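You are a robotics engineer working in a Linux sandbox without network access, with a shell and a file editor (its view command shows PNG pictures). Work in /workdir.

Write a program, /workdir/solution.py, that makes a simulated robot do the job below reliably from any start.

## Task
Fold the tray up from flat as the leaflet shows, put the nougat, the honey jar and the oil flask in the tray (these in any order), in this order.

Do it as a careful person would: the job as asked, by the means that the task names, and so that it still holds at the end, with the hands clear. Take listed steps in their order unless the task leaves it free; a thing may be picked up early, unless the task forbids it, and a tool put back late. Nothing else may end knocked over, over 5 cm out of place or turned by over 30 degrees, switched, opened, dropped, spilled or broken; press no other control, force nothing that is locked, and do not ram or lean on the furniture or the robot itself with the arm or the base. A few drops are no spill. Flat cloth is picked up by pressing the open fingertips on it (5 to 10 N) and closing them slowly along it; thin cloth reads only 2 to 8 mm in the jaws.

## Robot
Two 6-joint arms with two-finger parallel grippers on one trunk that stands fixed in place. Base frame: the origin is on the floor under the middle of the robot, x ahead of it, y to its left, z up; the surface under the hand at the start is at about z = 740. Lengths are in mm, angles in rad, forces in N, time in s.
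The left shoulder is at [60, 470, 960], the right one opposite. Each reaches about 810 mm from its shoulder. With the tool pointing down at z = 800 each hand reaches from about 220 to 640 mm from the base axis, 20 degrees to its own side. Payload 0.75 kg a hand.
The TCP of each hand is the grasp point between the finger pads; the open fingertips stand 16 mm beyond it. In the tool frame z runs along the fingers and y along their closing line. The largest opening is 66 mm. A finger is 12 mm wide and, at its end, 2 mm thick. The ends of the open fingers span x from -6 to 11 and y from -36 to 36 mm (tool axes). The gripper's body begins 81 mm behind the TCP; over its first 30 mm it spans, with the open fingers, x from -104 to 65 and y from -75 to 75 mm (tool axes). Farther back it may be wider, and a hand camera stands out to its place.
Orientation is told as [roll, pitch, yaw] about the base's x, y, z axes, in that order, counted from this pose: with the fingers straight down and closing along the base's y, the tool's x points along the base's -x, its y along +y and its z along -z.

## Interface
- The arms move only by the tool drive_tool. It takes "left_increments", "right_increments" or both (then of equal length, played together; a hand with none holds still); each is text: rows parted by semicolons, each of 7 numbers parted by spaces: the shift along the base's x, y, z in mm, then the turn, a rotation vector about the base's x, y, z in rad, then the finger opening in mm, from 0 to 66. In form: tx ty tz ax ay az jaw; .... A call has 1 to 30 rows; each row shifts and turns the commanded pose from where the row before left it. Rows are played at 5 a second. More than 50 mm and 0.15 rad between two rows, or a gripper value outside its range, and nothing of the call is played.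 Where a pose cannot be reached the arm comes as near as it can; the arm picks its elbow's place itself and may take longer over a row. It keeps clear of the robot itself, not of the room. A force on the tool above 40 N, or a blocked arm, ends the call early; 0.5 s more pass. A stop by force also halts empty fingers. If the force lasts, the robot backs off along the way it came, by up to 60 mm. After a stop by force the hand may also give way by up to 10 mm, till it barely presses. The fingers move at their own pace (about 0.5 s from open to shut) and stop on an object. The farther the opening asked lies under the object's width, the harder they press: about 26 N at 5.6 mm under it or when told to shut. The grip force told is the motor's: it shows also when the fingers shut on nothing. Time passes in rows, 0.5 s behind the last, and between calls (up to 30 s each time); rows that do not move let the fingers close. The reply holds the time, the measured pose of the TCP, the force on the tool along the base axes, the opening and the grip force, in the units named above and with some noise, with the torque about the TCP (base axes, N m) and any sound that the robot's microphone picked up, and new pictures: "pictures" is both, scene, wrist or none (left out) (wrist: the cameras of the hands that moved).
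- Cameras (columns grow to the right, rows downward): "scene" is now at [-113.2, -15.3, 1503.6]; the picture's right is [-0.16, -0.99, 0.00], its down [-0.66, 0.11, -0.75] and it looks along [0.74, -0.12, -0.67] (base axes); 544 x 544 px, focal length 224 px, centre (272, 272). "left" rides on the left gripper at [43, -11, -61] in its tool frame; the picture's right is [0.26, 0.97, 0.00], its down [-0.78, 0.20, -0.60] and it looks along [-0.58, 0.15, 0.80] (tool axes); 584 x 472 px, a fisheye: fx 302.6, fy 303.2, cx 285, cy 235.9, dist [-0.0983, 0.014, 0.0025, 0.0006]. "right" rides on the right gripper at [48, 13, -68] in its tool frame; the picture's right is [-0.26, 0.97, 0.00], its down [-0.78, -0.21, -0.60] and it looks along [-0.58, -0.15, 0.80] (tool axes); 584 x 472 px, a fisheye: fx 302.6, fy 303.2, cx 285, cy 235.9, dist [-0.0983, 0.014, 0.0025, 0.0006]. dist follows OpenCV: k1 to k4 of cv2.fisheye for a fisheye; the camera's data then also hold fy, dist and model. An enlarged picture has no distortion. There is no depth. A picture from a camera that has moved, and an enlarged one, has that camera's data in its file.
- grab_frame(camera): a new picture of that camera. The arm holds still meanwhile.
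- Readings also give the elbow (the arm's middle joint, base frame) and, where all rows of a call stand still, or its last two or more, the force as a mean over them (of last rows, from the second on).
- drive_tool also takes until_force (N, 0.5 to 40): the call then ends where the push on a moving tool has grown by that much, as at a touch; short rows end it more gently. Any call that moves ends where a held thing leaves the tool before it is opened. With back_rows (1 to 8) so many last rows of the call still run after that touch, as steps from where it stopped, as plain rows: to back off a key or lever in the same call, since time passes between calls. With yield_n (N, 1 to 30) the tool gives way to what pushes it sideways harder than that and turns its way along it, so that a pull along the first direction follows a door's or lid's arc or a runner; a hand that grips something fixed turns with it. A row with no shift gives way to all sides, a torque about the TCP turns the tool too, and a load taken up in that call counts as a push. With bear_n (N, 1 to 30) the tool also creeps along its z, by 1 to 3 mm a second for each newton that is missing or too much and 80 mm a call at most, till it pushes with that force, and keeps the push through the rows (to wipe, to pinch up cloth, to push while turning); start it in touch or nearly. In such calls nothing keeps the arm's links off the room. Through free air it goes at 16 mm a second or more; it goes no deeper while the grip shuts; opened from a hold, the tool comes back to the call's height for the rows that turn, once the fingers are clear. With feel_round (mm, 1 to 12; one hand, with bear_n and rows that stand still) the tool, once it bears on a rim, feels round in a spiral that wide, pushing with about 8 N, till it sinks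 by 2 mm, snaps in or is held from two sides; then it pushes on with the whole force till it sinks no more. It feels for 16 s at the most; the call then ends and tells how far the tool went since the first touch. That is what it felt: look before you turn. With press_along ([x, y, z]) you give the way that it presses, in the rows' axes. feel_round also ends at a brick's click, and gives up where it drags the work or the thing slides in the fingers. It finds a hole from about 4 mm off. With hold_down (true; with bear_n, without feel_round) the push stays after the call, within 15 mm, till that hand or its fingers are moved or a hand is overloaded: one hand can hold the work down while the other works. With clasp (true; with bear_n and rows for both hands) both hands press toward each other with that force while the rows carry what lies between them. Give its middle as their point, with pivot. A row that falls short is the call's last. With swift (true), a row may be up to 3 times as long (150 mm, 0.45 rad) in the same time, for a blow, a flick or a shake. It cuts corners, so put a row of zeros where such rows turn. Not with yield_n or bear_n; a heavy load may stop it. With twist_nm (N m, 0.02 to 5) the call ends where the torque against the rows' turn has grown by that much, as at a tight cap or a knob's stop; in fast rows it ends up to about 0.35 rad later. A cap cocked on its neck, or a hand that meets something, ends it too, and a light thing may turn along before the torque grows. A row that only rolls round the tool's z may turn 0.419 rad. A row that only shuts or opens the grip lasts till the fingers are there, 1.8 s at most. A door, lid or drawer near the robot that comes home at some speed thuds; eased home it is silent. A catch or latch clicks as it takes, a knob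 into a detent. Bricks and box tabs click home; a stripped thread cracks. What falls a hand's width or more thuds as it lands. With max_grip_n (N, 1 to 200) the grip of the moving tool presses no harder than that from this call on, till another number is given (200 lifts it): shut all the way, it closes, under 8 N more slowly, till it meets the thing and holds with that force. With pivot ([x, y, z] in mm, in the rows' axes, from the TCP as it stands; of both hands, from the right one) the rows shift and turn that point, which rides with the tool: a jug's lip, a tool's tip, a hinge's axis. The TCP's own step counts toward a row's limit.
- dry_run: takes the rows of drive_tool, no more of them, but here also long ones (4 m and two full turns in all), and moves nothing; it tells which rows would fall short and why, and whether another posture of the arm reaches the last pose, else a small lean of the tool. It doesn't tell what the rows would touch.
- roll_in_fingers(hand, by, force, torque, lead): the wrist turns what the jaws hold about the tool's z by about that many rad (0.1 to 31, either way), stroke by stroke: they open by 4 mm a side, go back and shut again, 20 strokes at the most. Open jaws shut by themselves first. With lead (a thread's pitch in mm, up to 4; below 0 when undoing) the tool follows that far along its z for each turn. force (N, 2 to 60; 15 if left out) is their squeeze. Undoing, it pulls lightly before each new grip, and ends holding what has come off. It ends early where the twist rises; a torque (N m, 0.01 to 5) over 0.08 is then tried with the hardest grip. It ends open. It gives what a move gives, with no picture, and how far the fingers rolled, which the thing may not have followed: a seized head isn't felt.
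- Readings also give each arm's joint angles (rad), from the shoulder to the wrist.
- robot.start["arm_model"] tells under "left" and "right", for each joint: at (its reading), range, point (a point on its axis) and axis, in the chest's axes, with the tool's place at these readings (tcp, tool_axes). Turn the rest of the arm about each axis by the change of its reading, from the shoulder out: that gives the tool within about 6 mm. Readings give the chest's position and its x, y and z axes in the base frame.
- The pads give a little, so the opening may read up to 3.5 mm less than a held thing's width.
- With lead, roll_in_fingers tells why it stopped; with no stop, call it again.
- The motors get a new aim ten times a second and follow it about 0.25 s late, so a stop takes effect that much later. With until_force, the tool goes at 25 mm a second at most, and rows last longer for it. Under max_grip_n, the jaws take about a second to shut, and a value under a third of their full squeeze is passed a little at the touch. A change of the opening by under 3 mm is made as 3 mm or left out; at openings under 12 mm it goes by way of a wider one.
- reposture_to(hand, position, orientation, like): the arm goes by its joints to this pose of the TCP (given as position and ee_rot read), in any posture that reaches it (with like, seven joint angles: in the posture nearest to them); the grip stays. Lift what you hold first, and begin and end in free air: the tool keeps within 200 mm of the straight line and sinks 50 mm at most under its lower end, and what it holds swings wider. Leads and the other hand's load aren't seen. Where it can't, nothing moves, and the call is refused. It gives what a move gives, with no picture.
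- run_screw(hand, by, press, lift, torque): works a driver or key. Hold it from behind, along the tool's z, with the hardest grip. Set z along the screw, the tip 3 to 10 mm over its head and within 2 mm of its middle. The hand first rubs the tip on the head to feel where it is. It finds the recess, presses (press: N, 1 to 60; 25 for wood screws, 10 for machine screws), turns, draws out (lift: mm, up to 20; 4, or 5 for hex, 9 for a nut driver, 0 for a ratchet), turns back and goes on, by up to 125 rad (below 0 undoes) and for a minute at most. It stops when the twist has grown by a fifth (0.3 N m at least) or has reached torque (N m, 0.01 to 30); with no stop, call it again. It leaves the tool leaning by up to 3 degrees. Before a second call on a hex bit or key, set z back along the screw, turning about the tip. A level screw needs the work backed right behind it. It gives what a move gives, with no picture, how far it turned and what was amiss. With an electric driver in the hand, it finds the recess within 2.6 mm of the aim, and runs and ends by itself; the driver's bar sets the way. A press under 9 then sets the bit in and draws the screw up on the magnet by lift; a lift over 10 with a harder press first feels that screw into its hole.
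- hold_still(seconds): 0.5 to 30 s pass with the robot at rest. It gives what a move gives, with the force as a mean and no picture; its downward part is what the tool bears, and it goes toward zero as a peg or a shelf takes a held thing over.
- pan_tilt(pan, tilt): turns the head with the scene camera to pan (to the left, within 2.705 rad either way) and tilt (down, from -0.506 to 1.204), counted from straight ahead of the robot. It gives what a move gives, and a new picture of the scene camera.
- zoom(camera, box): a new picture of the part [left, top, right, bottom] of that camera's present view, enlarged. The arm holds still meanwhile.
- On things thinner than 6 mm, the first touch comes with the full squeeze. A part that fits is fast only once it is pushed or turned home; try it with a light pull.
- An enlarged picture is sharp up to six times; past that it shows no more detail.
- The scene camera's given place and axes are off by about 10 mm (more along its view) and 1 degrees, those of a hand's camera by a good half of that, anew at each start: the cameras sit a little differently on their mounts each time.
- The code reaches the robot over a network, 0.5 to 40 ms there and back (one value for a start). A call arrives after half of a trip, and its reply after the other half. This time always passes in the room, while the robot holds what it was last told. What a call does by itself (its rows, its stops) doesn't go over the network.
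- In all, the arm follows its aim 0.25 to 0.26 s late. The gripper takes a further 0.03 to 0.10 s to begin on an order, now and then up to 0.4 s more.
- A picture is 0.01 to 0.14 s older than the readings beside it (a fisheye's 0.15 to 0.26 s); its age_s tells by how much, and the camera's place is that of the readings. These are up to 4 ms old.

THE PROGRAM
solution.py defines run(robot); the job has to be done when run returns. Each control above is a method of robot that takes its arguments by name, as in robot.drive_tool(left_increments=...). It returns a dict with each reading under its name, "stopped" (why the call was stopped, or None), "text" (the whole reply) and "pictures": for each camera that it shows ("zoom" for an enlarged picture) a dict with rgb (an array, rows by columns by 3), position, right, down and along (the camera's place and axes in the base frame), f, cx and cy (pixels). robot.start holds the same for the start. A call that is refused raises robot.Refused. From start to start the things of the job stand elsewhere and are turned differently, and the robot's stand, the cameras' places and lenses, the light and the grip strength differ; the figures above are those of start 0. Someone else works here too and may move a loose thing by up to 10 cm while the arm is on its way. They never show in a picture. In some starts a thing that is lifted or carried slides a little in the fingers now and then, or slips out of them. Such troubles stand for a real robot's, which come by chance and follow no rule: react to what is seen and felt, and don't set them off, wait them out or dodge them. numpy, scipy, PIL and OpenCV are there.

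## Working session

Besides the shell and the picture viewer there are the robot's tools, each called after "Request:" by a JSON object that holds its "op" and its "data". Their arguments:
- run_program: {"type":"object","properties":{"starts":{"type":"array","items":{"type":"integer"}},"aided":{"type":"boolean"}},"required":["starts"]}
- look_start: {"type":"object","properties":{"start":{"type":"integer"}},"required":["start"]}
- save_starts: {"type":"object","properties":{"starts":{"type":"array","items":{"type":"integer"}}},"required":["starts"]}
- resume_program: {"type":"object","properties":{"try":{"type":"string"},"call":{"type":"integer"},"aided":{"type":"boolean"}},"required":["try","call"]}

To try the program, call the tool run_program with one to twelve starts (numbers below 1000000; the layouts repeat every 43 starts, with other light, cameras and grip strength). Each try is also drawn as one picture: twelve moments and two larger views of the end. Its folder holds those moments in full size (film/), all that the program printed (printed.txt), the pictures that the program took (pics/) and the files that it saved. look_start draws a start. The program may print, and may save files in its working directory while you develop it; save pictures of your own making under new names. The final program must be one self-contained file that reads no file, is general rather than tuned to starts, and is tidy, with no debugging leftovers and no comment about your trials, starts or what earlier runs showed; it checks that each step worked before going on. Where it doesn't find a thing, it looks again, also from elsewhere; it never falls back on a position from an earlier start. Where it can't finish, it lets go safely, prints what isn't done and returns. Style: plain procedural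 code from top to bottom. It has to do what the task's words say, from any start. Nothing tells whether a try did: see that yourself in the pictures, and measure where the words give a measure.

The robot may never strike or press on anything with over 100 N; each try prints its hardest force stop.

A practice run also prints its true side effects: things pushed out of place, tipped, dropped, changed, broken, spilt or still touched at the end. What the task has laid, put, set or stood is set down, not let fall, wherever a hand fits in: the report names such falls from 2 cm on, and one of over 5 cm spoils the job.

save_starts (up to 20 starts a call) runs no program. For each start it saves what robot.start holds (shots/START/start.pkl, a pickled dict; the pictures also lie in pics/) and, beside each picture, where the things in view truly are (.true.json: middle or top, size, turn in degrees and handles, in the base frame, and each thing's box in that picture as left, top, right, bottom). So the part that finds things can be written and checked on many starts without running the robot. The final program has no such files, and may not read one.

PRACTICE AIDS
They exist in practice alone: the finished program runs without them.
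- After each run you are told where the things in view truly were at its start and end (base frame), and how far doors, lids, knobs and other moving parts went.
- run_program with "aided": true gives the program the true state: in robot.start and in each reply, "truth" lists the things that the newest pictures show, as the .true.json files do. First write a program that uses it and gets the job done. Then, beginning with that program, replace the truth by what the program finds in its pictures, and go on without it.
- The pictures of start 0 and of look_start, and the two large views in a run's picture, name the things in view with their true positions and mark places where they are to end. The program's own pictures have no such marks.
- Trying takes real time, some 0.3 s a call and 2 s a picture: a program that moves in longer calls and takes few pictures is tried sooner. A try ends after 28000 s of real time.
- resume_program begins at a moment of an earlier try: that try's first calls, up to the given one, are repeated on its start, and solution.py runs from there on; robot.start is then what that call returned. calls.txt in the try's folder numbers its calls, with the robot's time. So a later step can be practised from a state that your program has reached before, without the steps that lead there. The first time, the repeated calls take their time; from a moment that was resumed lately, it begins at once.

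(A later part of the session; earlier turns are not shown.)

```bash
cd /workdir && cat src/g_ends.py src/i_run.py dev.py exp.py mk.sh fin.sh lg.sh
```

```text
# ---------------------------------------------------------------- the ears and the ends

LEAD = np.array([-2.65, 0.0, 16.0])


def hold_base(hand, u, lean):
    """Hold the tray by its base, from above its walls."""
    axes = leaning([SIDE[hand], 0], lean)
    travel(hand, [goal([u, 0, 100], axes, 0)], CORNER)
    hold_down(hand, u, 0, axes)


def crack_ear(hand, side):
    """Draw an ear in with the outer fingertip, low down, where the pull does not tip the wall over."""
    end, axes = SIDE[hand], astride(hand, side * ACROSS, 12, 25)

    def stop(u, outer, gap, height=22):
        return goal(np.array([u * end, side * (outer - gap / 2), height + (gap - 40) / 10]), axes, gap - 1)

    travel(hand, [stop(160, 112, 60, 90), stop(155, 102, 60, 45)], LEAD)
    arrive(hand, stop(152, 92, 60).at, axes, LEAD, 3)
    work(hand, [stop(152, 62, 52), stop(149, 44, 44), stop(138, 29, 36), stop(122, 25, 30), stop(112, 25, 30)], LEAD)
    wait(2)
    state(f'cracked',hand,LEAD)
    travel(hand, [stop(140, 25, 30), stop(180, 25, 30, 30)], LEAD, 10)


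def iron_ear(hand, side):
    """Sweep an ear round with the inner finger, far enough for it to spring back to square; tells if it got there.

    The outer finger passes wide of the wall's corner and then closes in to back the wall.
    """
    end, axes = SIDE[hand], astride(hand, side * ACROSS, lean=25)

    def stop(u, inner, gap, newtons=0):
        return goal(np.array([u * end, side * (inner + gap / 2), 32]), axes, gap - 1, np.array([-newtons * end, 0, 0]))

    travel(hand, [stop(180, 44, 60)], LEAD, 12)
    work(hand, [stop(150, 40, 60), stop(135, 35, 60, 2)], LEAD, max_grip_n=20)
    for u, inner, gap in ((122, 34, 60), (110, 34, 60), (98, 36, 54), (91, 37, 44), (85, 38, 36), (79, 41, 27),
                          (79, 41, 27)):
        if work(hand, [stop(u, inner, gap, 2)], LEAD):
            insist(hand)
        if where(hand, LEAD)[0][0] * end > u + 14:
            break
    wait(5)
    ironed = where(hand, LEAD)[0][0] * end < 85
    state(f'ironed g{grip_force(hand)}',hand,LEAD)
    travel(hand, [stop(87, 39, 29), stop(98, 38, 31), stop(125, 38, 34)] if ironed else [stop(150, 38, 56)], LEAD, 8)
    rise(hand, 100)
    return ironed


def fold_ears(hand):
    """Fold both ears at this hand's end of the tray, while the other hand holds the base."""
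    stand_back(hand)
    hold_base(OTHER[hand], -10 * SIDE[hand], 25)
    learn_from(view_end(hand))
    for side in (-1, 1):
        index = EAR[SIDE[hand], side]
        for _ in range(3):
            if S.x[crease(index)] < 35:
                crack_ear(hand, side)
            ironed = iron_ear(hand, side)
            assume([crease(index)], 86, 5)
            picture = view_end(hand)
            learn_from(picture)
            if recognise(picture, index, [86, 0, 15, 30], 5)[0] > 70 and ironed:
                break
        else:
            raise Trouble("an ear does not fold in")
        state('ear')
    rise(OTHER[hand], 100)


def on_flap(end, outer, top, inner, radius):
    """A point behind an end's inner wall, this far from its crease, with the end's three creases at these angles."""
    angles = np.zeros(12)
    angles[END[end]:END[end] + 3] = outer, top, inner
    return folded(panel_frames(angles), [END[end] + 2], np.array([[(178.1 + radius) * end, 0, 0]]))[0]


def loosen_flap(hand, tilt):
    """Nip an end's flat flap by its edge and bend the inner wall up a little, so that a fingertip gets under it."""
    end = SIDE[hand]
    out = np.array([end, 0.0, 0])
    axes = astride(hand, out, tilt)
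    inner = fingertip(axes, -out)
    travel(hand, [goal([166.5 * end, 5, 100], axes, OPEN), goal([166.5 * end, 5, 40])], inner)
    look(hand)
    arrive(hand, [166.5 * end, 5, 9], axes, inner, 2)
    held = nip(hand, out, 229, -4) and rock({hand: -4}, out, 20)
    let_go(hand)
    assume(crease(END[end]) + np.arange(3), [0.5, 1, 6], [1, 2, 3])
    state('loose')
    return held


def lift_flap(hand):
    """Work a slanting fingertip under an end's loosened flap and curl it up, so that it stays standing."""
    end, axes = SIDE[hand], leaning([SIDE[hand], 0], 45)
    tip = TIP + [0, np.sign(axes[0, 1]) * end * 18, 0]
    travel(hand, [goal([240 * end, 0, 110], axes, 35), goal([240 * end, 0, 35])], tip)
    look(hand)
    arrive(hand, [237 * end, 0, 6], axes, tip, 2)
    work(hand, [goal([232 * end, 0, 2.5], rows=2), goal([216 * end, 0, 2.5], force=[-2 * end, 0, 0], rows=4)], tip)
    work(hand, [goal([213 * end, 0, 12], force=[-3 * end, 0, 1], rows=3), goal([209 * end, 0, 25], rows=3)], tip)
    work(hand, [goal(on_flap(end, outer, 11, 11, 36), force=NO_FORCE) for outer in np.linspace(13, 88, 16)], tip)
    wait(4)
    shares = np.linspace(1, 0.35, 8)
    travel(hand, [goal(on_flap(end, 88 * s, 11 * s, 11 * s, 36 + 30 * (1 - s))) for s in shares], tip, 12)
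    travel(hand, [goal([240 * end, 0, 130])], tip)


def hold_wall(hand):
    """Hold the tray down by its far wall, pinched just short of upright, so that the end rolls in past it."""
    other = OTHER[hand]
    axes, at = astride(hand, -ACROSS, 1.2, 25), np.array([40 * SIDE[hand], -HALF_WIDTH - 0.5, 28])
    travel(hand, [goal(at + [25 * SIDE[hand], 0, 70], axes, OPEN)])
    hold_base(other, 45 * SIDE[other], 20)
    look(hand)
    arrive(hand, at, axes, TIP, 2)
    work(hand, [goal(jaw=30, rows=3), goal(jaw=0, rows=3), goal(rows=4)], max_grip_n=25)
    assume([crease(WALL[-1])], 88, 2)
    lean_on(hand, 22)
    rise(other, 100)
    state('held',hand)


def backing(hand, gap, tilt, height, u=120.5, force=NO_FORCE):
    """The goal that puts the outer fingertip behind an end's outer wall, with the jaws this far apart."""
    out = np.array([SIDE[hand], 0.0, 0])
    axes = astride(hand, out, tilt)
    at = u * out + [0, 0, height] - np.sign(axes[:, 1] @ out) * axes[:, 1] * gap / 2
    return goal(at, axes, gap - 1, np.array(force, float), 3)


def curl_flap(hand):
    """Push the standing flap over with the inner finger, close to the wall top, so that this takes a full set."""
    end = SIDE[hand]
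    out = np.array([end, 0.0, 0])
    axes = astride(hand, out, 20)
    inner = TIP - np.sign(axes[:, 1] @ out) * np.array([0, 28.5, 0])
    travel(hand, [goal([225 * end, 0, 130], axes, 54), goal([205 * end, 0, 75])], inner)
    for pose in ((70, 7, 8, 18), (90, 12, 10, 15), (91, 38, 12, 13), (91, 62, 15, 11), (91, 80, 15, 10)):
        arrive(hand, on_flap(end, *pose), axes, inner, 2.5)
    travel(hand, [goal(on_flap(end, 91, 102, 15, 10), force=[0, 0, -4], rows=4), goal(rows=2)], inner)
    state(f'iron',hand,inner,(110*end,0,50),40)


def raise_curl(hand):
    """Raise an end that has sprung open again with the outer finger, and lay the inner one on its inner wall."""
    travel(hand, [backing(hand, 55, 35, 110, 170), backing(hand, 55, 35, 42, 170)])
    for step in (backing(hand, 55, 35, 42), backing(hand, 36, 25, 44)):
        travel(hand, [step], step=8)
        arrive(hand, step.at, step.axes, TIP, 2)
    state(f'raised',hand,TIP,(110*SIDE[hand],0,50),40)


def roll_end(hand):
    """Stroke the inner wall down with the inner finger, while the outer one backs the outer wall."""
    for gap, tilt, height, u in ((30, 16, 38, 123), (30, 10, 33, 120.5), (29, 4, 27, 120.5), (27, -3, 22, 120.5)):
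        travel(hand, [backing(hand, gap, tilt, height, u), goal()], step=6, max_grip_n=200)
    state(f'rolled',hand,TIP,(110*SIDE[hand],0,50),40)


def catch_tabs(hand):
    """Pinch the two walls together and rock the pinch, which draws the tabs over the base and into their slots.

    The grip is let off by degrees, so that the tabs have time to drop. Gives the pinch's joint angles.
    """
    end, clicks = SIDE[hand], S.clicks
    out = np.array([end, 0.0, 0])
    work(hand, [goal(jaw=0, rows=6)])
    for back in (6, 9, 12, 14):
        for tilt in (back, -8):
            step = backing(hand, width(hand) + 1, tilt, 19)
            work(hand, [goal(step.at, step.axes, rows=4), goal(rows=2)])
        state(f'tilt {back} g{grip_force(hand):.0f}',hand,TIP,(110*end,0,50),40)
        if S.clicks > clicks:
            break
    settle(hand)
    work(hand, [goal(axes=astride(hand, out, -3), force=NO_FORCE, rows=3)])
    pinch = read_joints(hand)
    for newtons in (8, 4, 2):
        work(hand, [goal(aimed(hand)[0] - [0, 0, 0.5], rows=8)], max_grip_n=newtons)
    state(f'eased g{grip_force(hand):.0f}',hand,TIP,(110*end,0,50),40)
    work(hand, [goal(jaw=14, rows=4)], max_grip_n=200)
    let_go(hand)
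    return pinch


def seat_tabs(hand, pinch):
    """Press the wall top down, above where it was pinched, which drives the tabs into their slots."""
    at, axes = np.r_[pose_at(hand, pinch)[0][:2] - [SIDE[hand], 0], 65], astride(hand, ACROSS, lean=5)
    travel(hand, [goal(at + [0, 0, 35], axes, 60)])
    arrive(hand, at, axes, TIP, 1.2)
    press({hand: TIP}, 28, 57)
    wait(1)
    state('seated',hand,TIP,(110*SIDE[hand],0,50),40)
    rise(hand, 100)


FLAT, STANDING, CURLED, CLOSED = (0.5, 1, 6), (48, 2, 9), (52, 43, 62), (89.5, 83, 96)


def end_shape(hand, *shapes):
    """Which of these shapes an end is seen to have; the first is the likely one."""
    travel(hand, [goal([175 * SIDE[hand], 60, 150], leaning([SIDE[hand], 0], 8), OPEN)])
    known = S.x.copy(), S.cov.copy()
    seen = recognise(photograph(hand), END[SIDE[hand]], shapes, 5)
    shape = min(shapes, key=lambda shape: np.linalg.norm(seen - shape))
    if shape == CLOSED:
        S.x, S.cov = known
        assume(crease(END[SIDE[hand]]) + np.arange(3), CLOSED, 0.5)
    state(f'shape {seen.round()} :')
    return shape


def stand_flap(hand):
    for tries, nudge in enumerate(TILT_NUDGES * 2, 1):
        if loosen_flap(hand, 2.7 + nudge) or tries % 3 == 0:
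            lift_flap(hand)
            if end_shape(hand, STANDING, FLAT) == STANDING:
                return True
    return False


def lock_flap(hand):
    for curl in [curl_flap] + [raise_curl] * 3:
        clicks = S.clicks
        curl(hand)
        roll_end(hand)
        pinch = catch_tabs(hand)
        for presses in range(4):
            if end_shape(hand, CLOSED, STANDING, CURLED) != CLOSED:
                break
            if presses == 3 or presses and S.clicks >= clicks + 2:
                return True
            seat_tabs(hand, pinch)
    return False


def close_end(hand):
    """Raise an end wall, roll it over the ears and lock its tabs, while the other hand holds the tray."""
    stand_back(hand)
    hold_wall(OTHER[hand])
    closed = stand_flap(hand) and lock_flap(hand)
    let_go(OTHER[hand])
    if not closed:
        raise Trouble("an end wall does not close")
    assume([crease(EAR[SIDE[hand], side]) for side in WALL], 89.5, 0.5)
    assume([crease(index) for index in WALL.values()], 89, 1)


# ---------------------------------------------------------------- the job

def fold_tray():
    """Fold the blank in the leaflet's order: the long walls, the four ears, then each end with its tabs."""
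    stand_by(*HANDS)
    find_blank()
    learn_mounts()
    calibrate(HIGH_LOOKS)
    clear_bench()
    bring_to_bench()
    calibrate(LOW_LOOKS[1:])
    fold_wall(1, 156)
    fold_wall(-1, 130)
    for hand in HANDS:
        fold_ears(hand)
    clear_bench()
    for hand in HANDS:
        close_end(hand)


def give_up():
    """Stand down what is carried, stop pressing, open the jaws and take both hands up."""
    for hand in HANDS:
        settle(hand)
        if S.carrying and S.carrying.hand == hand:
            at, axes = aimed(hand, frame=TABLE)
            stand_down(hand, np.r_[at[:2], S.carrying.place[2]], axes)
        let_go(hand)
    stand_by(*HANDS)


def run(robot):
    S.robot, S.reply, S.head = robot, robot.start, robot.start["pictures"]["scene"]
    start_arms()
    start_estimate()
    undone = "the tray is not folded, and the three things are not in it"
    try:
        fold_tray()
        undone = "the tray is folded, but not all three things are in it"
        fill_tray()
        print("Done: the tray is folded, and the nougat, the honey jar and the oil flask are in it.")
    except (Trouble, robot.Refused) as trouble:
        print("Not done: %s (%s)." % (undone, trouble))
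        give_up()


import pickle,base64,inspect
np.set_printoptions(precision=1,suppress=True,linewidth=200)
AN=['N','F','LN','LF','RN','RF','Lo','Lt','Li','Ro','Rt','Ri']
L,R=LEFT,RIGHT
def DEBUG(*a): open('log.txt','a').write(str(S.robot.n)+' '+' '.join(map(str,a))+'\n')
_print=print
def print(*a): DEBUG('>',*a); open('states.txt','a').write(' '.join(map(str,a))+'\n')
class Counter:
    def __init__(s,r): s._r=r; s.n=0; s.start=r.start; s.Refused=r.Refused
    def __getattr__(s,k):
        f=getattr(s._r,k)
        def g(**a):
            out=f(**a); s.n+=1
            pickle.dump((s.n,k,a,{x:y for x,y in out.items() if x not in('pictures','truth')}),open('calls.pkl','ab'))
            if out.get('truth'): note(out['truth'])
            for line in out['text'].split('\n'):
                if any(w in line.lower() for w in('click','sound','thud','crack','short','heard')): print('  #',s.n,line[:150])
            if out.get('stopped'): print('  #',s.n,out['stopped'][11:85])
            return out
        return g
D=SimpleNamespace(ang=np.zeros(12),tray=None,things={})
def note(truth):
    T={t['name']:t for t in truth}; D.things.update(T)
    if 'tray' in T:
        t=T['tray']; yaw=np.radians(t['yaw']); yaw+=np.pi*(np.sin(yaw)<0); D.tray=np.array([*t['centre'][:2],yaw]); D.tilt=(t['tilt'],t['centre'][2])
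    if D.tray is None: return
    for n,t in T.items():
        if 'now' not in t or not n.startswith('tray'): continue
        p=spin([0,0,D.tray[2]]).T@(np.array(t['pivot'])-[*D.tray[:2],740]); e=1 if p[0]>0 else -1; s=1 if p[1]>0 else -1
        D.ang[EAR[e,s] if 'ear' in n else END[e] if 'outer' in n else END[e]+1 if 'top' in n else END[e]+2 if 'inner' in n else WALL[s]]=t['now']
def begin(robot):
    S.robot=Counter(robot); S.reply=robot.start
    if 'SAVED' in globals():
        d=pickle.loads(base64.b64decode(SAVED)); S.robot.n=d.pop('n'); vars(D).update(d.pop('D')); S.carrying=False; [vars(i).update(at=a[0],turn=a[1]) for i,a in zip(ITEMS,d.pop('items',[]))]; vars(S).update(d); [vars(o).setdefault('trim',np.zeros(3)) for o in S.order.values()]; return
    S.clicks=0; S.head=robot.start['pictures']['scene']; start_arms(); start_estimate(); D.scene={k:v for k,v in robot.start['pictures']['scene'].items() if k!='rgb'}
    if robot.start.get('truth'): note(robot.start['truth'])
def save(name):
    ZOOM and wait(); d={k:v for k,v in vars(S).items() if k not in('robot','reply')}; d['n']=S.robot.n; d['D']=vars(D); d['items']=[(getattr(i,'at',None),getattr(i,'turn',0)) for i in ITEMS]
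    pickle.dump(d,open(name+'.pkl','wb')); print('CHECKPOINT',name,S.robot.n)
ZOOM=False
def close(P=(0,0,30),s=75):
    if not ZOOM: return
    o,T=tray_frame(); u,v=project(D.scene,o+T@np.array(P,float),*stated_camera(D.scene)); S.robot.zoom(camera='scene',box=[int(u-s),int(v-s),int(u+s),int(v+s)])
def angles(a): return ' '.join(f"{n}={x:.0f}" for n,x in zip(AN,a) if abs(x)>1.5)
def changed():
    old=getattr(D,'shown',np.zeros(12)); k=abs(D.ang-old)>.8; D.shown=np.where(k,D.ang,old)
    return ' '.join(f"{n}={x:.0f}" for n,x,c in zip(AN,D.ang,k) if c)
def state(tag,h=None,pt=TIP,P=(0,0,30),s=75):
    close(P,s); o,T=tray_frame()
    x='' if h is None else f"tip {np.round(where(h,pt)[0]).astype(int)} F {np.round(T.T@S.reply[h+'_wrist_force']).astype(int)} w {width(h)}"
    print(tag,f"#{S.robot.n} t{S.reply['t']:.0f}",x,changed(),D.tray is not None and f"| tray {D.tray[0]:.0f} {D.tray[1]:.0f} {np.degrees(D.tray[2]):.0f} {D.tilt if D.tilt[0] else ''}")
def true_angles(doubt=1): assume(ANGLES,D.ang,doubt)
_drive=drive
def drive(ways,points,step,frame=None,**options):
    want={h:joint_path(h,g,points[h],step,frame) for h,g in ways.items()}
    ok=_drive(ways,points,step,frame,**options); f=lambda a,d=1:' '.join(f'{x:.{d}f}' for x in a); T=(frame or tray_frame())[1]
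    fr=[x for x in inspect.stack() if x.function not in('drive','work','travel','travel_both','arrive','press','bear')][0]
    for h,path in want.items():
        q,jaw,F=path[-1]; P,A=pose_at(h,q,points[h],frame); p,a=where(h,points[h],frame); lim=S.arm[h].limits
        bad=[k for k in range(6) if any(x[0][k]<lim[k,0] or x[0][k]>lim[k,1] for x in path)]
        if bad: print('  LIMIT',S.robot.n,fr.function,h,bad)
        open('log.txt','a').write(f"{S.robot.n} {fr.function} {h[0]} n{len(path)} aim {f(P,0)} err {f(p-P)} rot {f(np.degrees(spin_of(a@A.T)))} F {f(T.T@F,0)} {f(T.T@S.order[h].trim,0) if F.any() else ''}| {f(T.T@S.reply[h+'_wrist_force'],0)} jaw {jaw:.0f} {width(h)} {S.reply[h+'_gripper_force']:.0f} {'' if ok else 'STOP'}\n")
    return ok
def handzoom(h,pt,s=50):
    m=S.mount[h]; c=dict(f=302.6,fy=303.2,cx=285,cy=235.9,model='fisheye',dist=[-0.0983,0.014,0.0025,0.0006])
    u,v=project(c,pt,m[0]+S.x[MOUNT[h]][:3],m[1]); S.robot.zoom(camera=h,box=[int(u-s),int(v-s),int(u+s),int(v+s)])
def items():
    print('ITEMS',*[(n[:3],D.things[n]['centre'],D.things[n].get('tilt')) for n in('nougat','honey jar','oil flask') if n in D.things])
STAGES=[('cal',lambda:(stand_by(*HANDS),find_blank(),learn_mounts(),calibrate(HIGH_LOOKS))),
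 ('parked',lambda:(clear_bench(),items())),
 ('slid',lambda:(bring_to_bench(),state('slid'),calibrate(LOW_LOOKS[1:]))),
 ('near',lambda:fold_wall(1,156)),('walls',lambda:fold_wall(-1,130)),
 ('lears',lambda:fold_ears(LEFT)),('ears',lambda:fold_ears(RIGHT)),
 ('left',lambda:(clear_bench(),close_end(LEFT))),('folded',lambda:close_end(RIGHT)),
 ('filled',lambda:(fill_tray(),items()))]
def run(robot):
    begin(robot); names=[n for n,_ in STAGES]; done=[]
    try:
        for name,f in STAGES[names.index(S.stage)+1 if hasattr(S,'stage') else 0:]:
            f(); S.stage=name; save(name); done.append(f'{name} {S.robot.n}')
            if name==LAST: break
    except Trouble as t: print('TROUBLE',t); _print('TROUBLE',t)
    _print(', '.join(done),'| clicks',S.clicks,'|',angles(D.ang))
LAST='ears'
cat src/[a-y]_*.py dev.py exp.py > solution.py
if [ -n "$1" ]; then echo "SAVED='$(base64 -w0 $(find runs/$1* -name $2.pkl | head -1))'" >> solution.py; fi
python3 -m py_compile solution.py
cat src/[a-y]_*.py | grep -vE "^ +(state\(|DEBUG\(|print\('wall')" > solution.py
python3 -m py_compile solution.py && cp solution.py final.py
f=$(find runs/$1* -name log.txt|head -1); awk -v a=$2 -v b=$3 '$1>=a && $1<=b' $f
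```

```bash
cd /workdir && ls runs | tail -30; ls runs/083_start32 runs/083_start32/pics | head -120; sed -n 1,5p runs/083_start32/calls.txt | cut -c1-300; cat mont.py
```

```text
075_start24
075_start25
075_start26
076_start23
077_start23
078_start27
078_start28
078_start29
078_start30
078_start31
079_start23
080_start23
081_start23
082_start23
083_start32
083_start33
083_start34
083_start35
083_start36
083_start37
083_start38
083_start39
083_start40
083_start41
083_start42
084_start32
085_start32
086_start32
087_start32
088_start32
runs/083_start32:
calls.txt
film
film.png
pics
printed.txt
solution.py

runs/083_start32/pics:
000_left.json
000_left.png
000_right.json
000_right.png
000_scene.json
000_scene.png
002_zoom.json
002_zoom.png
006_left.json
006_left.png
011_right.json
011_right.png
017_left.json
017_left.png
019_right.json
019_right.png
022_left.json
022_left.png
025_right.json
025_right.png
028_left.json
028_left.png
031_right.json
031_right.png
033_zoom.json
033_zoom.png
034_zoom.json
034_zoom.png
035_zoom.json
035_zoom.png
040_right.json
040_right.png
066_zoom.json
066_zoom.png
067_zoom.json
067_zoom.png
068_zoom.json
068_zoom.png
075_left.json
075_left.png
103_zoom.json
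103_zoom.png
104_zoom.json
104_zoom.png
105_zoom.json
105_zoom.png
113_left.json
113_left.png
145_zoom.json
145_zoom.png
146_zoom.json
146_zoom.png
147_zoom.json
147_zoom.png
156_left.json
156_left.png
158_right.json
158_right.png
162_left.json
162_left.png
164_right.json
164_right.png
169_left.json
169_left.png
172_right.json
172_right.png
174_zoom.json
174_zoom.png
175_zoom.json
175_zoom.png
176_zoom.json
176_zoom.png
180_left.json
180_left.png
182_right.json
182_right.png
185_left.json
185_left.png
187_right.json
187_right.png
190_left.json
190_left.png
193_right.json
193_right.png
196_left.json
196_left.png
198_right.json
198_right.png
201_left.json
201_left.png
203_right.json
203_right.png
261_right.json
261_right.png
269_right.json
269_right.png
298_right.json
298_right.png
301_left.json
301_left.png
303_right.json
303_right.png
352_right.json
352_right.png
359_right.json
359_right.png
379_right.json
379_right.png
389_left.json
389_left.png
410_left.json
1 2.1 s drive_tool
2 2.1 s zoom
3 6.2 s drive_tool
4 7.2 s hold_still
5 7.2 s grab_frame
import sys,cv2,numpy as np
def mont(files,out,cols=2,scale=1.0,labels=None):
    ims=[cv2.imread(f) if isinstance(f,str) else f for f in files]
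    ims=[cv2.resize(i,None,fx=scale,fy=scale,interpolation=cv2.INTER_AREA if scale<1 else cv2.INTER_CUBIC) for i in ims]
    h=max(i.shape[0] for i in ims); w=max(i.shape[1] for i in ims)
    rows=(len(ims)+cols-1)//cols
    M=np.zeros((rows*h,cols*w,3),np.uint8)
    for k,i in enumerate(ims):
        r,c=divmod(k,cols); M[r*h:r*h+i.shape[0],c*w:c*w+i.shape[1]]=i
        lab=labels[k] if labels else (files[k].split('/')[-1][:-4] if isinstance(files[k],str) else '')
        cv2.putText(M,lab,(c*w+3,r*h+14),0,0.45,(0,255,255),1)
    cv2.imwrite(out,M)
if __name__=='__main__':
    mont(sys.argv[4:],sys.argv[1],int(sys.argv[2]),float(sys.argv[3]))
```

```bash
cd /workdir && cat src/h_carry.py
```

```text
# ---------------------------------------------------------------- carrying the three things

GRIPPER = np.array([(x, y, -97) for x in np.linspace(-104, 60, 7) for y in np.linspace(-75, 75, 6)] + [(70, 0, -70)]
                   + [(x * (5 + back / 5), y * (36 + back * 0.46), -back)
                      for x in (1, -1) for y in (1, -1) for back in range(0, 81, 16)])
AIR = 185


def footprint(item):
    return item.height / 2 + 8 if item.lying else item.radius


def gap_to_others(item, points):
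    """How far the nearest of these points stays from the other two things."""
    return min(np.maximum(np.linalg.norm(points[:, :2] - other.at, axis=1) - footprint(other),
                          points[:, 2] - other.height).min() for other in ITEMS if other is not item)


def crowding(item, at, axes):
    """A cost for how near the open gripper comes to anything else, with its fingertips at this pose."""
    points = at + GRIPPER @ axes.T
    gaps = [gap_to_others(item, points), (on_map(S.room, points) + 0.3 * points[:, 2]).min(),
            np.maximum(points[:, 0] - 185, points[:, 2] - 100).min()]
    if S.x[crease(WALL[1])] > 45:
        from_walls = abs((abs(in_tray(points)) - [114, HALF_WIDTH]).max(1))
        gaps.append(np.maximum(from_walls, points[:, 2] - 55).min())
    return np.maximum(0, 20 - np.array(gaps)).sum() / 4


def heading(hand, at):
    x, y = at[:2] - S.arm[hand].points[1][:2]
    return np.degrees(np.arctan2(y, x))


def grips(item, leans):
    """The ways to take an item, as hand, yaw and lean, the best first."""
    ways, at = [], np.r_[item.at, item.hold]
    yaws = [(yaw, 0) for yaw in range(-120, 121, 15)]
    if item is NOUGAT:
        yaws = [(item.turn + half + askew, abs(askew) / 5) for half in (-180, 0) for askew in (0, -10, 10, -20, 20)]
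    for hand in HANDS:
        for yaw, cost in yaws:
            ways += [(cost + abs(lean - 8) / 10 + abs(yaw - heading(hand, at)) / 90 - SIDE[hand] * at[1] / 100
                      + crowding(item, at, pointing(yaw, lean)), hand, yaw, lean) for lean in leans if abs(yaw) < 150]
    return [way[1:] for way in sorted(ways)]


def in_the_way(item, at, spare=0):
    """Whether an item at this place is where the blank is yet to slide, or where the hands work while they fold."""
    gaps = [(abs(in_tray(at, tray)) - [232, 120]).max() for tray in np.linspace(S.x[TRAY], BENCH, 8)]
    return min(gaps) < item.margin + spare or (abs(in_tray(at, BENCH)) - spare < [440, item.berth]).all()


def parking_places(item, hand, lean):
    """Free places beside the bench, as cost, place and yaw."""
    for x in range(340, 601, 20):
        for y in (465, 490, 515, 540):
            at = np.array([x, y * SIDE[hand], item.hold], float)
            if on_map(S.room, at)[0] > item.radius + 35 and not in_the_way(item, at, 20):
                gap = gap_to_others(item, at[None] * [1, 1, 0]) - item.radius
                cost = np.linalg.norm(at[:2] - item.at) / 200 + abs(y - 490) / 50 + max(0, 90 - gap) / 10
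                yield cost + crowding(item, at, pointing(0, lean)), at, 0


def tray_places(item, hand, lean):
    """Free places in the tray, as cost, place and yaw; the fingers close across the tray."""
    (origin, turn), yaw = tray_frame(), np.degrees(S.x[TRAY][2]) - 90 - 90 * SIDE[hand]
    for u in np.arange(-72, 73, 9):
        for v in (0, -12, 12):
            at = origin * [1, 1, 0] + turn @ [u, v, item.hold + CARD]
            gap = gap_to_others(item, at[None] * [1, 1, 0]) - item.radius
            if abs(u) + item.radius < 100 and gap > 3:
                cost = abs(u - item.slot) / 20 + abs(v) / 6 + max(0, 10 - gap)
                yield cost + crowding(item, at, pointing(yaw, lean)), at, yaw


def follows(hand, poses):
    """Whether an arm takes all these poses, each a place, a yaw and a lean, without straightening its wrist."""
    return all(abs(yaw) < 170 and reaches(hand, np.array(at), pointing(yaw, lean), TIP, TABLE, 0.2)
               for *at, yaw, lean in poses)


def plan_righting(item):
    """How to take a toppled item across its waist and stand it up, or else lay it down where that can be done.

    A way is the hand's yaw from the item's top, its first and last lean, and its last yaw toward its own side.
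    """
    standing = ((0, -40, 50, 90), (180, 42, -48, -90))
    turning = [(half, lean, lean, half - 90) for half in (0, 180) for lean in (0, 25)]
    for ways, most in ((standing, 1), (turning, np.inf)):
        plans = []
        for hand in HANDS:
            for half, lean, last_lean, outward in ways:
                yaw, last_yaw = (item.turn + half + 180) % 360 - 180, outward * SIDE[hand]
                grip = [0, 0, item.radius] + 9 * pointing(yaw, lean)[:, 2]
                start = np.r_[item.at, 0] + grip
                crowd = crowding(item, start, pointing(yaw, lean))
                if crowd > most or not follows(hand, [(*start, yaw, lean), (*item.at, AIR, yaw, lean / 3)]):
                    continue
                for cost, place, _ in sorted(parking_places(item, hand, 0), key=lambda way: way[0])[:12]:
                    place[2] = item.waist - 6 if ways is standing else grip[2]
                    track = np.linspace([*start[:2], 90, yaw, lean], [*place[:2], 90, last_yaw, last_lean], 9)
                    if follows(hand, [*track, (*place, last_yaw, last_lean)]):
                        plans.append(SimpleNamespace(hand=hand, grip=grip, yaw=yaw, lean=lean, place=place,
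                                                     last_yaw=last_yaw, last_lean=last_lean,
                                                     cost=cost + crowd + abs(last_yaw - yaw) / 180))
                        break
        if plans:
            return min(plans, key=lambda plan: plan.cost)
    return None


def plan_move(item, places):
    """The best way to take an item that lets the same hand set it down on one of these places."""
    def in_reach(hand, at, yaw, lean):
        return all(reaches(hand, np.r_[at[:2], z], pointing(yaw, lean), TIP, TABLE) for z in (item.hold, AIR))

    if item.lying:
        return plan_righting(item)
    for hand, yaw, lean in grips(item, (15, 25) if places is tray_places else range(-10, 51, 10)):
        if in_reach(hand, item.at, yaw, lean):
            for _, place, last_yaw in sorted(places(item, hand, lean), key=lambda way: way[0])[:25]:
                if in_reach(hand, place, last_yaw, lean):
                    return SimpleNamespace(hand=hand, grip=np.array([0, 0, item.hold]), yaw=yaw, lean=lean, place=place,
                                           last_yaw=last_yaw, last_lean=lean)
    return None


def swing(hand, at, yaw, lean, step):
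    """Move a hand to a place, turning it by way of straight ahead and never through its wrist's stop."""
    start, axes = aimed(hand, frame=TABLE)
    first_yaw = np.degrees(np.arctan2(-axes[0, 1], axes[1, 1]))
    first_lean = np.degrees(np.arctan2(axes[:, 2] @ about(2, first_yaw)[:, 0], -axes[2, 2]))
    poses = np.linspace([*start, first_yaw, first_lean], [*at, yaw, lean], 5)[1:]
    return travel(hand, [goal(pose[:3], pointing(*pose[3:])) for pose in poses], TIP, step, TABLE)


def lookout(item, plan):
    """The place, yaw and lean from which a hand's camera shows all of an item."""
    if not item.lying:
        return np.r_[item.at, item.height + 22], plan.yaw, plan.lean
    yaw = heading(plan.hand, item.at)
    return np.r_[item.at, AIR] - 60 * about(2, yaw)[:, 0], yaw, 15


def approach(item, places):
    """Bring a hand over an item until its camera shows it where it was expected; gives the plan for moving it."""
    hand = None
    for _ in range(4):
        plan, planned = plan_move(item, places), SimpleNamespace(**vars(item))
        if not plan or hand == OTHER[plan.hand]:
            return None
        hand, (hover, yaw, lean) = plan.hand, lookout(item, plan)
        swing(hand, np.r_[hover[:2], AIR], yaw, lean, 30)
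        for _ in range(3):
            expected, (hover, yaw, lean) = item.at, lookout(item, plan)
            arrive(hand, hover, pointing(yaw, lean), TIP, 3, TABLE)
            seen = spot(photograph(hand), item, np.linalg.norm(MAP - item.at, axis=2) < 150, (item.lying,))
            turned = abs((item.turn - planned.turn + 90) % 180 - 90) > 8
            if not seen or turned or np.linalg.norm(item.at - planned.at) > 25:
                break
            if np.linalg.norm(item.at - expected) < 5:
                return plan
        rise(hand, AIR, frame=TABLE)
        if not seen:
            break
    return None


def holds(hand, item):
    return 0.62 * item.width < width(hand) < item.width + 14 and grip_force(hand) > 1


def take(item, plan):
    hand, at, axes = plan.hand, np.r_[item.at, 0] + plan.grip, pointing(plan.yaw, plan.lean)
    if item.lying:
        swing(hand, np.r_[at[:2], AIR], plan.yaw, plan.lean / 3, 30)
    arrive(hand, np.r_[at[:2], 75 if item.lying else item.height + 8], axes, TIP, 1.5, TABLE)
    travel(hand, [goal(at)], TIP, 6, TABLE)
    if felt(hand)[2] > 10 or where(hand, frame=TABLE)[0][2] > at[2] + 12:
        return False
    arrive(hand, at, axes, TIP, 2, TABLE)
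    work(hand, [goal(jaw=item.width + 9, rows=2), goal(jaw=0, rows=8)], max_grip_n=item.grip)
    for _ in range(8):
        before = width(hand)
        wait()
        if before - width(hand) < 0.4:
            break
    settle(hand, free=True)
    state('took g%.1f' % grip_force(hand), hand)
    return holds(hand, item)


def headroom(item, at):
    """How high a carried item has to pass over a place."""
    tops = [other.height for other in ITEMS
            if other is not item and np.linalg.norm(at - other.at) < footprint(other) + 85]
    if S.x[crease(WALL[1])] > 45 and (abs(in_tray(at)) < [200, 150]).all():
        tops.append(WALL_HEIGHT + 18)
    return 22 + max(tops + [CARD])


def stand_down(hand, place, axes):
    """Lower what a hand holds till it is felt to stand, and take the push off it."""
    travel(hand, [goal(place + [0, 0, 14])], TIP, 8, TABLE)
    for above in range(8, -9, -2):
        if felt(hand)[2] > 7:
            break
        travel(hand, [goal(place + [0, 0, above], axes)], TIP, 4, TABLE)
    if felt(hand)[2] > 12:
        travel(hand, [goal(aimed(hand, frame=TABLE)[0] + [0, 0, (felt(hand)[2] - 10) / 3])], TIP, 4, TABLE)


def carry(item, plan):
    """Take a held item to its place, no higher than the way there asks, and stand it down."""
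    hand, start = plan.hand, where(plan.hand, frame=TABLE)[0]
    place = plan.place + [0, 0, start[2] - plan.grip[2]]
    track = np.linspace([*start[:2], plan.yaw, plan.lean], [*place[:2], plan.last_yaw, plan.last_lean], 30)
    heights = np.maximum.accumulate([headroom(item, at) for at in track[:, :2]]) + (place if item.lying else start)[2]
    first = 0
    for last in sorted({max(0, np.argmax(heights > heights[0]) - 1), 29} - {0}):
        for index, within in ((first, 6), (last, 2 if last == 29 else 12)):
            at, (yaw, lean) = np.r_[track[index, :2], heights[last]], track[index, 2:]
            if holds(hand, item):
                swing(hand, at, yaw, lean, 16 if index == last else 10)
            if holds(hand, item):
                arrive(hand, at, pointing(yaw, lean), TIP, within, TABLE)
        first = last
    if holds(hand, item):
        stand_down(hand, place, pointing(plan.last_yaw, plan.last_lean))
    state('set %s' % holds(hand, item), hand)


def move_item(item, places):
    """Move an item to one of these places; the next survey shows whether it got there."""
    plan = approach(item, places)
    DEBUG('plan', item.name, plan)
    if plan:
        if take(item, plan):
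            S.carrying = plan
            carry(item, plan)
            S.carrying = None
        travel(plan.hand, [goal(jaw=item.width + 16, rows=4)], max_grip_n=200)
        rise(plan.hand, AIR, frame=TABLE)


def clear_bench():
    for _ in range(14):
        survey()
        crowd = [item for item in ITEMS if item.lying or in_the_way(item, item.at)]
        if not crowd:
            return
        for item in crowd[::-1]:
            if plan_move(item, parking_places):
                move_item(item, parking_places)
                break
    raise Trouble("the %s is in the way of folding" % crowd[0].name)


def bring_to_bench():
    for _ in range(3):
        slide_blank()
        calibrate(LOW_LOOKS[:1])
        clear_bench()
        if (abs(S.x[TRAY] - BENCH) < [18, 18, 0.07]).all():
            return
    raise Trouble("the flat tray does not slide to where it can be folded")


def is_packed(item):
    return (abs(in_tray(item.at)) < [98, 54]).all()


def fill_tray():
    for _ in range(16):
        survey()
        item = next((item for item in ITEMS if not is_packed(item)), None)
        if item is None:
            return
        move_item(item, tray_places if plan_move(item, tray_places) else parking_places)
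    raise Trouble("the %s is not in the tray" % item.name)
```

```bash
cd /workdir && ls runs/083_start32/pics/*.png | tail -22; P=runs/083_start32/pics; python3 mont.py tmp/m.png 3 0.85 $P/203_right.png $P/261_right.png $P/269_right.png $P/298_right.png $P/303_right.png $P/352_right.png $P/359_right.png $P/379_right.png $(ls $P/*_right.png | awk -F/ '$4>"380"' | head -4); cat runs/083_start32/printed.txt
```

```text
runs/083_start32/pics/661_right.png
runs/083_start32/pics/682_right.png
runs/083_start32/pics/695_right.png
runs/083_start32/pics/698_right.png
runs/083_start32/pics/719_right.png
runs/083_start32/pics/735_right.png
runs/083_start32/pics/749_right.png
runs/083_start32/pics/752_right.png
runs/083_start32/pics/768_right.png
runs/083_start32/pics/784_right.png
runs/083_start32/pics/801_right.png
runs/083_start32/pics/812_right.png
runs/083_start32/pics/815_right.png
runs/083_start32/pics/833_right.png
runs/083_start32/pics/853_right.png
runs/083_start32/pics/873_right.png
runs/083_start32/pics/885_right.png
runs/083_start32/pics/888_right.png
runs/083_start32/pics/909_right.png
runs/083_start32/pics/927_right.png
runs/083_start32/pics/953_right.png
runs/083_start32/pics/964_right.png
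Not done: the tray is not folded, and the three things are not in it (an end wall does not close).
```

View /workdir/tmp/m.png

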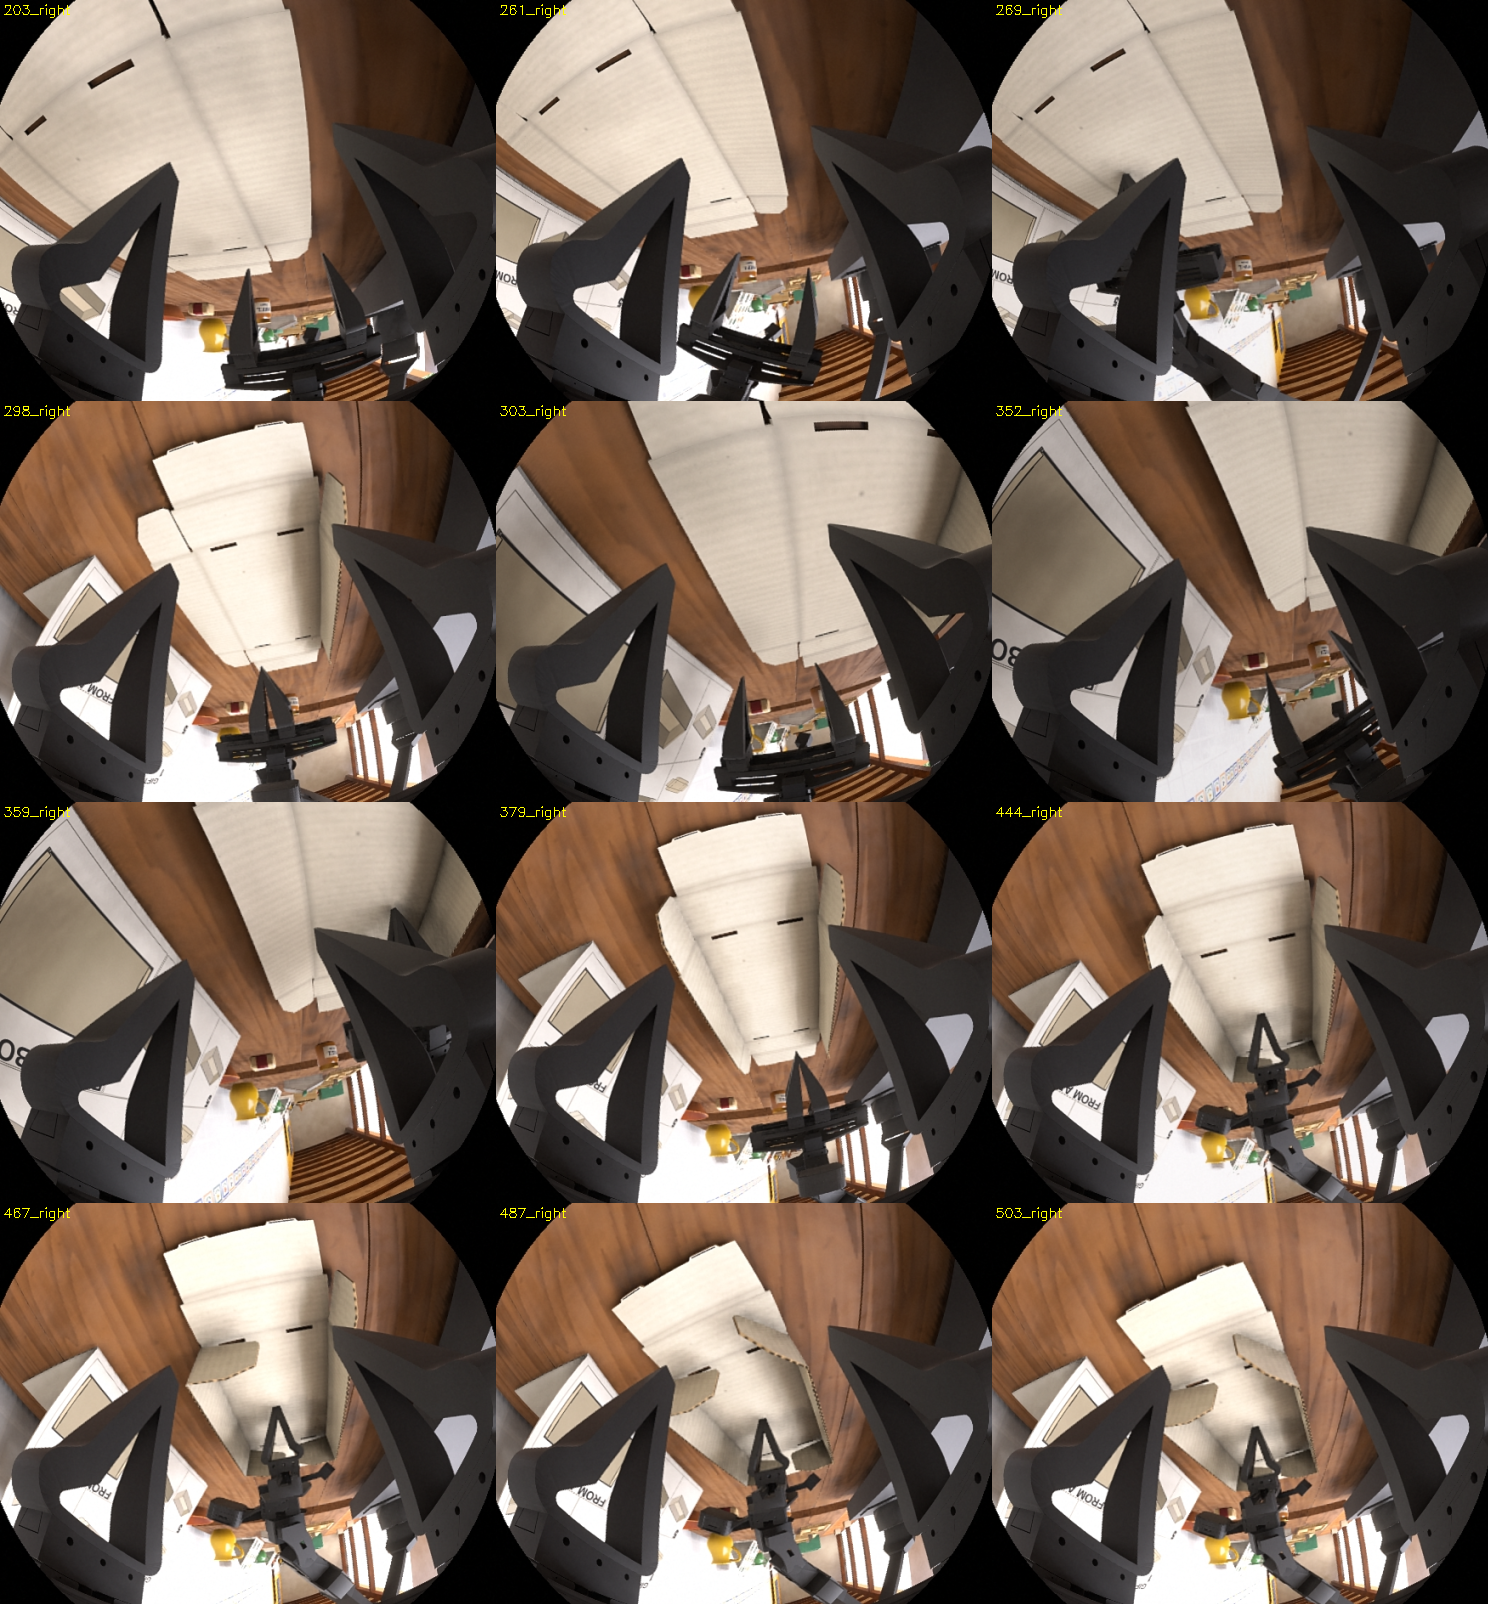

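```bash
cd /workdir && sed -n 425,505p runs/083_start32/calls.txt | tr '\n' ';'; echo; ls runs/084_start32 runs/084_start32/* | head -40; cat runs/084_start32/states.txt 2>/dev/null || cat $(find runs/084_start32 -name states.txt)
```

```text
425 568.9 s hold_still;426 570.6 s drive_tool;427 571.5 s drive_tool;428 573.1 s drive_tool;429 574.8 s drive_tool;430 577.2 s drive_tool;431 578.3 s drive_tool;432 579.5 s drive_tool;433 580.8 s drive_tool;434 586.3 s hold_still;435 587.9 s drive_tool;436 589.6 s drive_tool;437 591.0 s drive_tool;438 592.0 s hold_still;439 592.0 s grab_frame;440 594.9 s drive_tool;441 597.3 s drive_tool;442 598.4 s drive_tool;443 599.3 s drive_tool;444 600.5 s drive_tool;445 601.8 s drive_tool;446 603.2 s drive_tool;447 604.5 s drive_tool;448 605.4 s drive_tool;449 611.0 s hold_still;450 613.1 s drive_tool;451 614.8 s drive_tool;452 616.2 s drive_tool;453 617.2 s hold_still;454 617.2 s grab_frame;455 620.1 s drive_tool;456 622.5 s drive_tool;457 623.6 s drive_tool;458 624.6 s drive_tool;459 625.7 s drive_tool;460 626.7 s drive_tool;461 628.1 s drive_tool;462 629.0 s drive_tool;463 630.0 s drive_tool;464 635.5 s hold_still;465 637.5 s drive_tool;466 639.2 s drive_tool;467 640.6 s drive_tool;468 641.6 s hold_still;469 641.6 s grab_frame;470 643.7 s drive_tool;471 648.7 s drive_tool;472 648.7 s zoom;473 648.9 s zoom;474 649.0 s zoom;475 652.1 s drive_tool;476 656.7 s drive_tool;477 659.0 s drive_tool;478 660.6 s drive_tool;479 661.9 s drive_tool;480 662.7 s drive_tool;481 663.7 s hold_still;482 663.7 s grab_frame;483 665.3 s drive_tool;484 666.3 s drive_tool;485 667.0 s drive_tool;486 667.9 s drive_tool;487 672.2 s drive_tool;488 673.0 s drive_tool;489 673.7 s drive_tool;490 674.4 s drive_tool;491 675.2 s drive_tool;492 675.9 s drive_tool;493 677.9 s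 drive_tool;494 680.2 s drive_tool;495 681.2 s hold_still;496 681.2 s grab_frame;497 682.6 s drive_tool;498 683.4 s drive_tool;499 684.2 s drive_tool;500 685.4 s drive_tool;501 686.1 s drive_tool;502 686.8 s drive_tool;503 688.2 s drive_tool;504 688.9 s drive_tool;505 690.0 s drive_tool;
runs/084_start32/cal.pkl
runs/084_start32/calls.pkl
runs/084_start32/calls.txt
runs/084_start32/ears.pkl
runs/084_start32/film.png
runs/084_start32/lears.pkl
runs/084_start32/log.txt
runs/084_start32/near.pkl
runs/084_start32/parked.pkl
runs/084_start32/printed.txt
runs/084_start32/slid.pkl
runs/084_start32/solution.py
runs/084_start32/states.txt
runs/084_start32/walls.pkl

runs/084_start32:
cal.pkl
calls.pkl
calls.txt
ears.pkl
film
film.png
lears.pkl
log.txt
near.pkl
parked.pkl
pics
printed.txt
slid.pkl
solution.py
states.txt
walls.pkl

runs/084_start32/film:
00_0s.png
01_24s.png
02_62s.png
03_86s.png
04_110s.png
05_157s.png
CHECKPOINT cal 25
took g22.5 #40 t56 tip [-370 -181   44] F [1 1 0] w 38.0  | tray 240 7 71 
set True #50 t66 tip [-437 -262   44] F [-1  1  9] w 38.0  | tray 240 7 71 
took g22.8 #72 t97 tip [ 306 -111   29] F [0 4 4] w 50.8  | tray 240 7 71 
set True #84 t111 tip [521 -27  30] F [-3  7 10] w 50.8  | tray 240 7 71 
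took g4.7 #104 t138 tip [ 239 -180    8] F [2 5 4] w 46.9  | tray 240 7 71 
set True #119 t156 tip [ 567 -158    1] F [-3  6 11] w 45.9  | tray 240 7 71 
ITEMS ('nou', [579.0, 490.0, 756.0], 0) ('hon', [440.0, 491.0, 772.0], 0) ('oil', [339.0, -491.0, 803.0], 0)
CHECKPOINT parked 125
  # 141 row 4 (right hand): the force on the tool passed its limit at 41 N (the re
slid #161 t203   | tray 381 11 87 
CHECKPOINT slid 181
loose True #230 t292  N=18 | tray 381 10 87 
top #261 t330 tip [-24  31  28] F [ 3  3 32] w 51.8 N=144 LN=-22 RN=-22 | tray 382 9 87 
back #264 t336 tip [-27  89  83] F [ 1  1 -4] w 51.5 N=86 LN=-9 RN=-9 | tray 381 10 87 
wall 85
CHECKPOINT near 267
loose True #321 t402  F=18 | tray 375 11 88 
top #343 t432 tip [-30 -38  34] F [-2 -4  4] w 52.1 F=133 | tray 375 11 88 
back #346 t438 tip [-32 -90  86] F [ 1 -1 -3] w 51.8 F=77 | tray 374 12 88 
wall 76
CHECKPOINT walls 349
cracked #364 t468 tip [112 -12  22] F [3 4 1] w 29.7 LF=96 | tray 374 11 88 
ironed g1.6 #375 t486 tip [ 79 -55  32] F [ 2 -1 -2] w 24.8 F=91 LF=148 | tray 374 11 88 
ear #380 t492  F=77 LF=87 | tray 374 11 88 
cracked #384 t502 tip [115   9  17] F [3 3 3] w 29.0 LN=92 | tray 374 11 88 
ironed g1.3 #395 t523 tip [78 55 32] F [ 3  3 -2] w 26.4 N=90 LN=148 | tray 374 11 88 
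ear #400 t529  N=85 LN=87 | tray 374 11 88 
CHECKPOINT lears 401
cracked #416 t557 tip [-114  -12   24] F [-4  4  1] w 29.4 F=76 RF=93 | tray 376 7 88 
ironed g1.4 #427 t576 tip [-80 -56  32] F [-5  3  1] w 24.4 F=90 RF=149 | tray 376 7 88 
ear #432 t582  F=77 RF=87 | tray 376 7 88 
cracked #436 t592 tip [-115    9   19] F [-3  2  1] w 28.4 RN=91 | tray 376 7 88 
ironed g1.2 #447 t611 tip [-79  56  31] F [ 4 -2  1] w 26.4 N=88 RN=147 | tray 376 7 88 
ear #452 t618  N=86 RN=83 | tray 376 7 88 
CHECKPOINT ears 453
```

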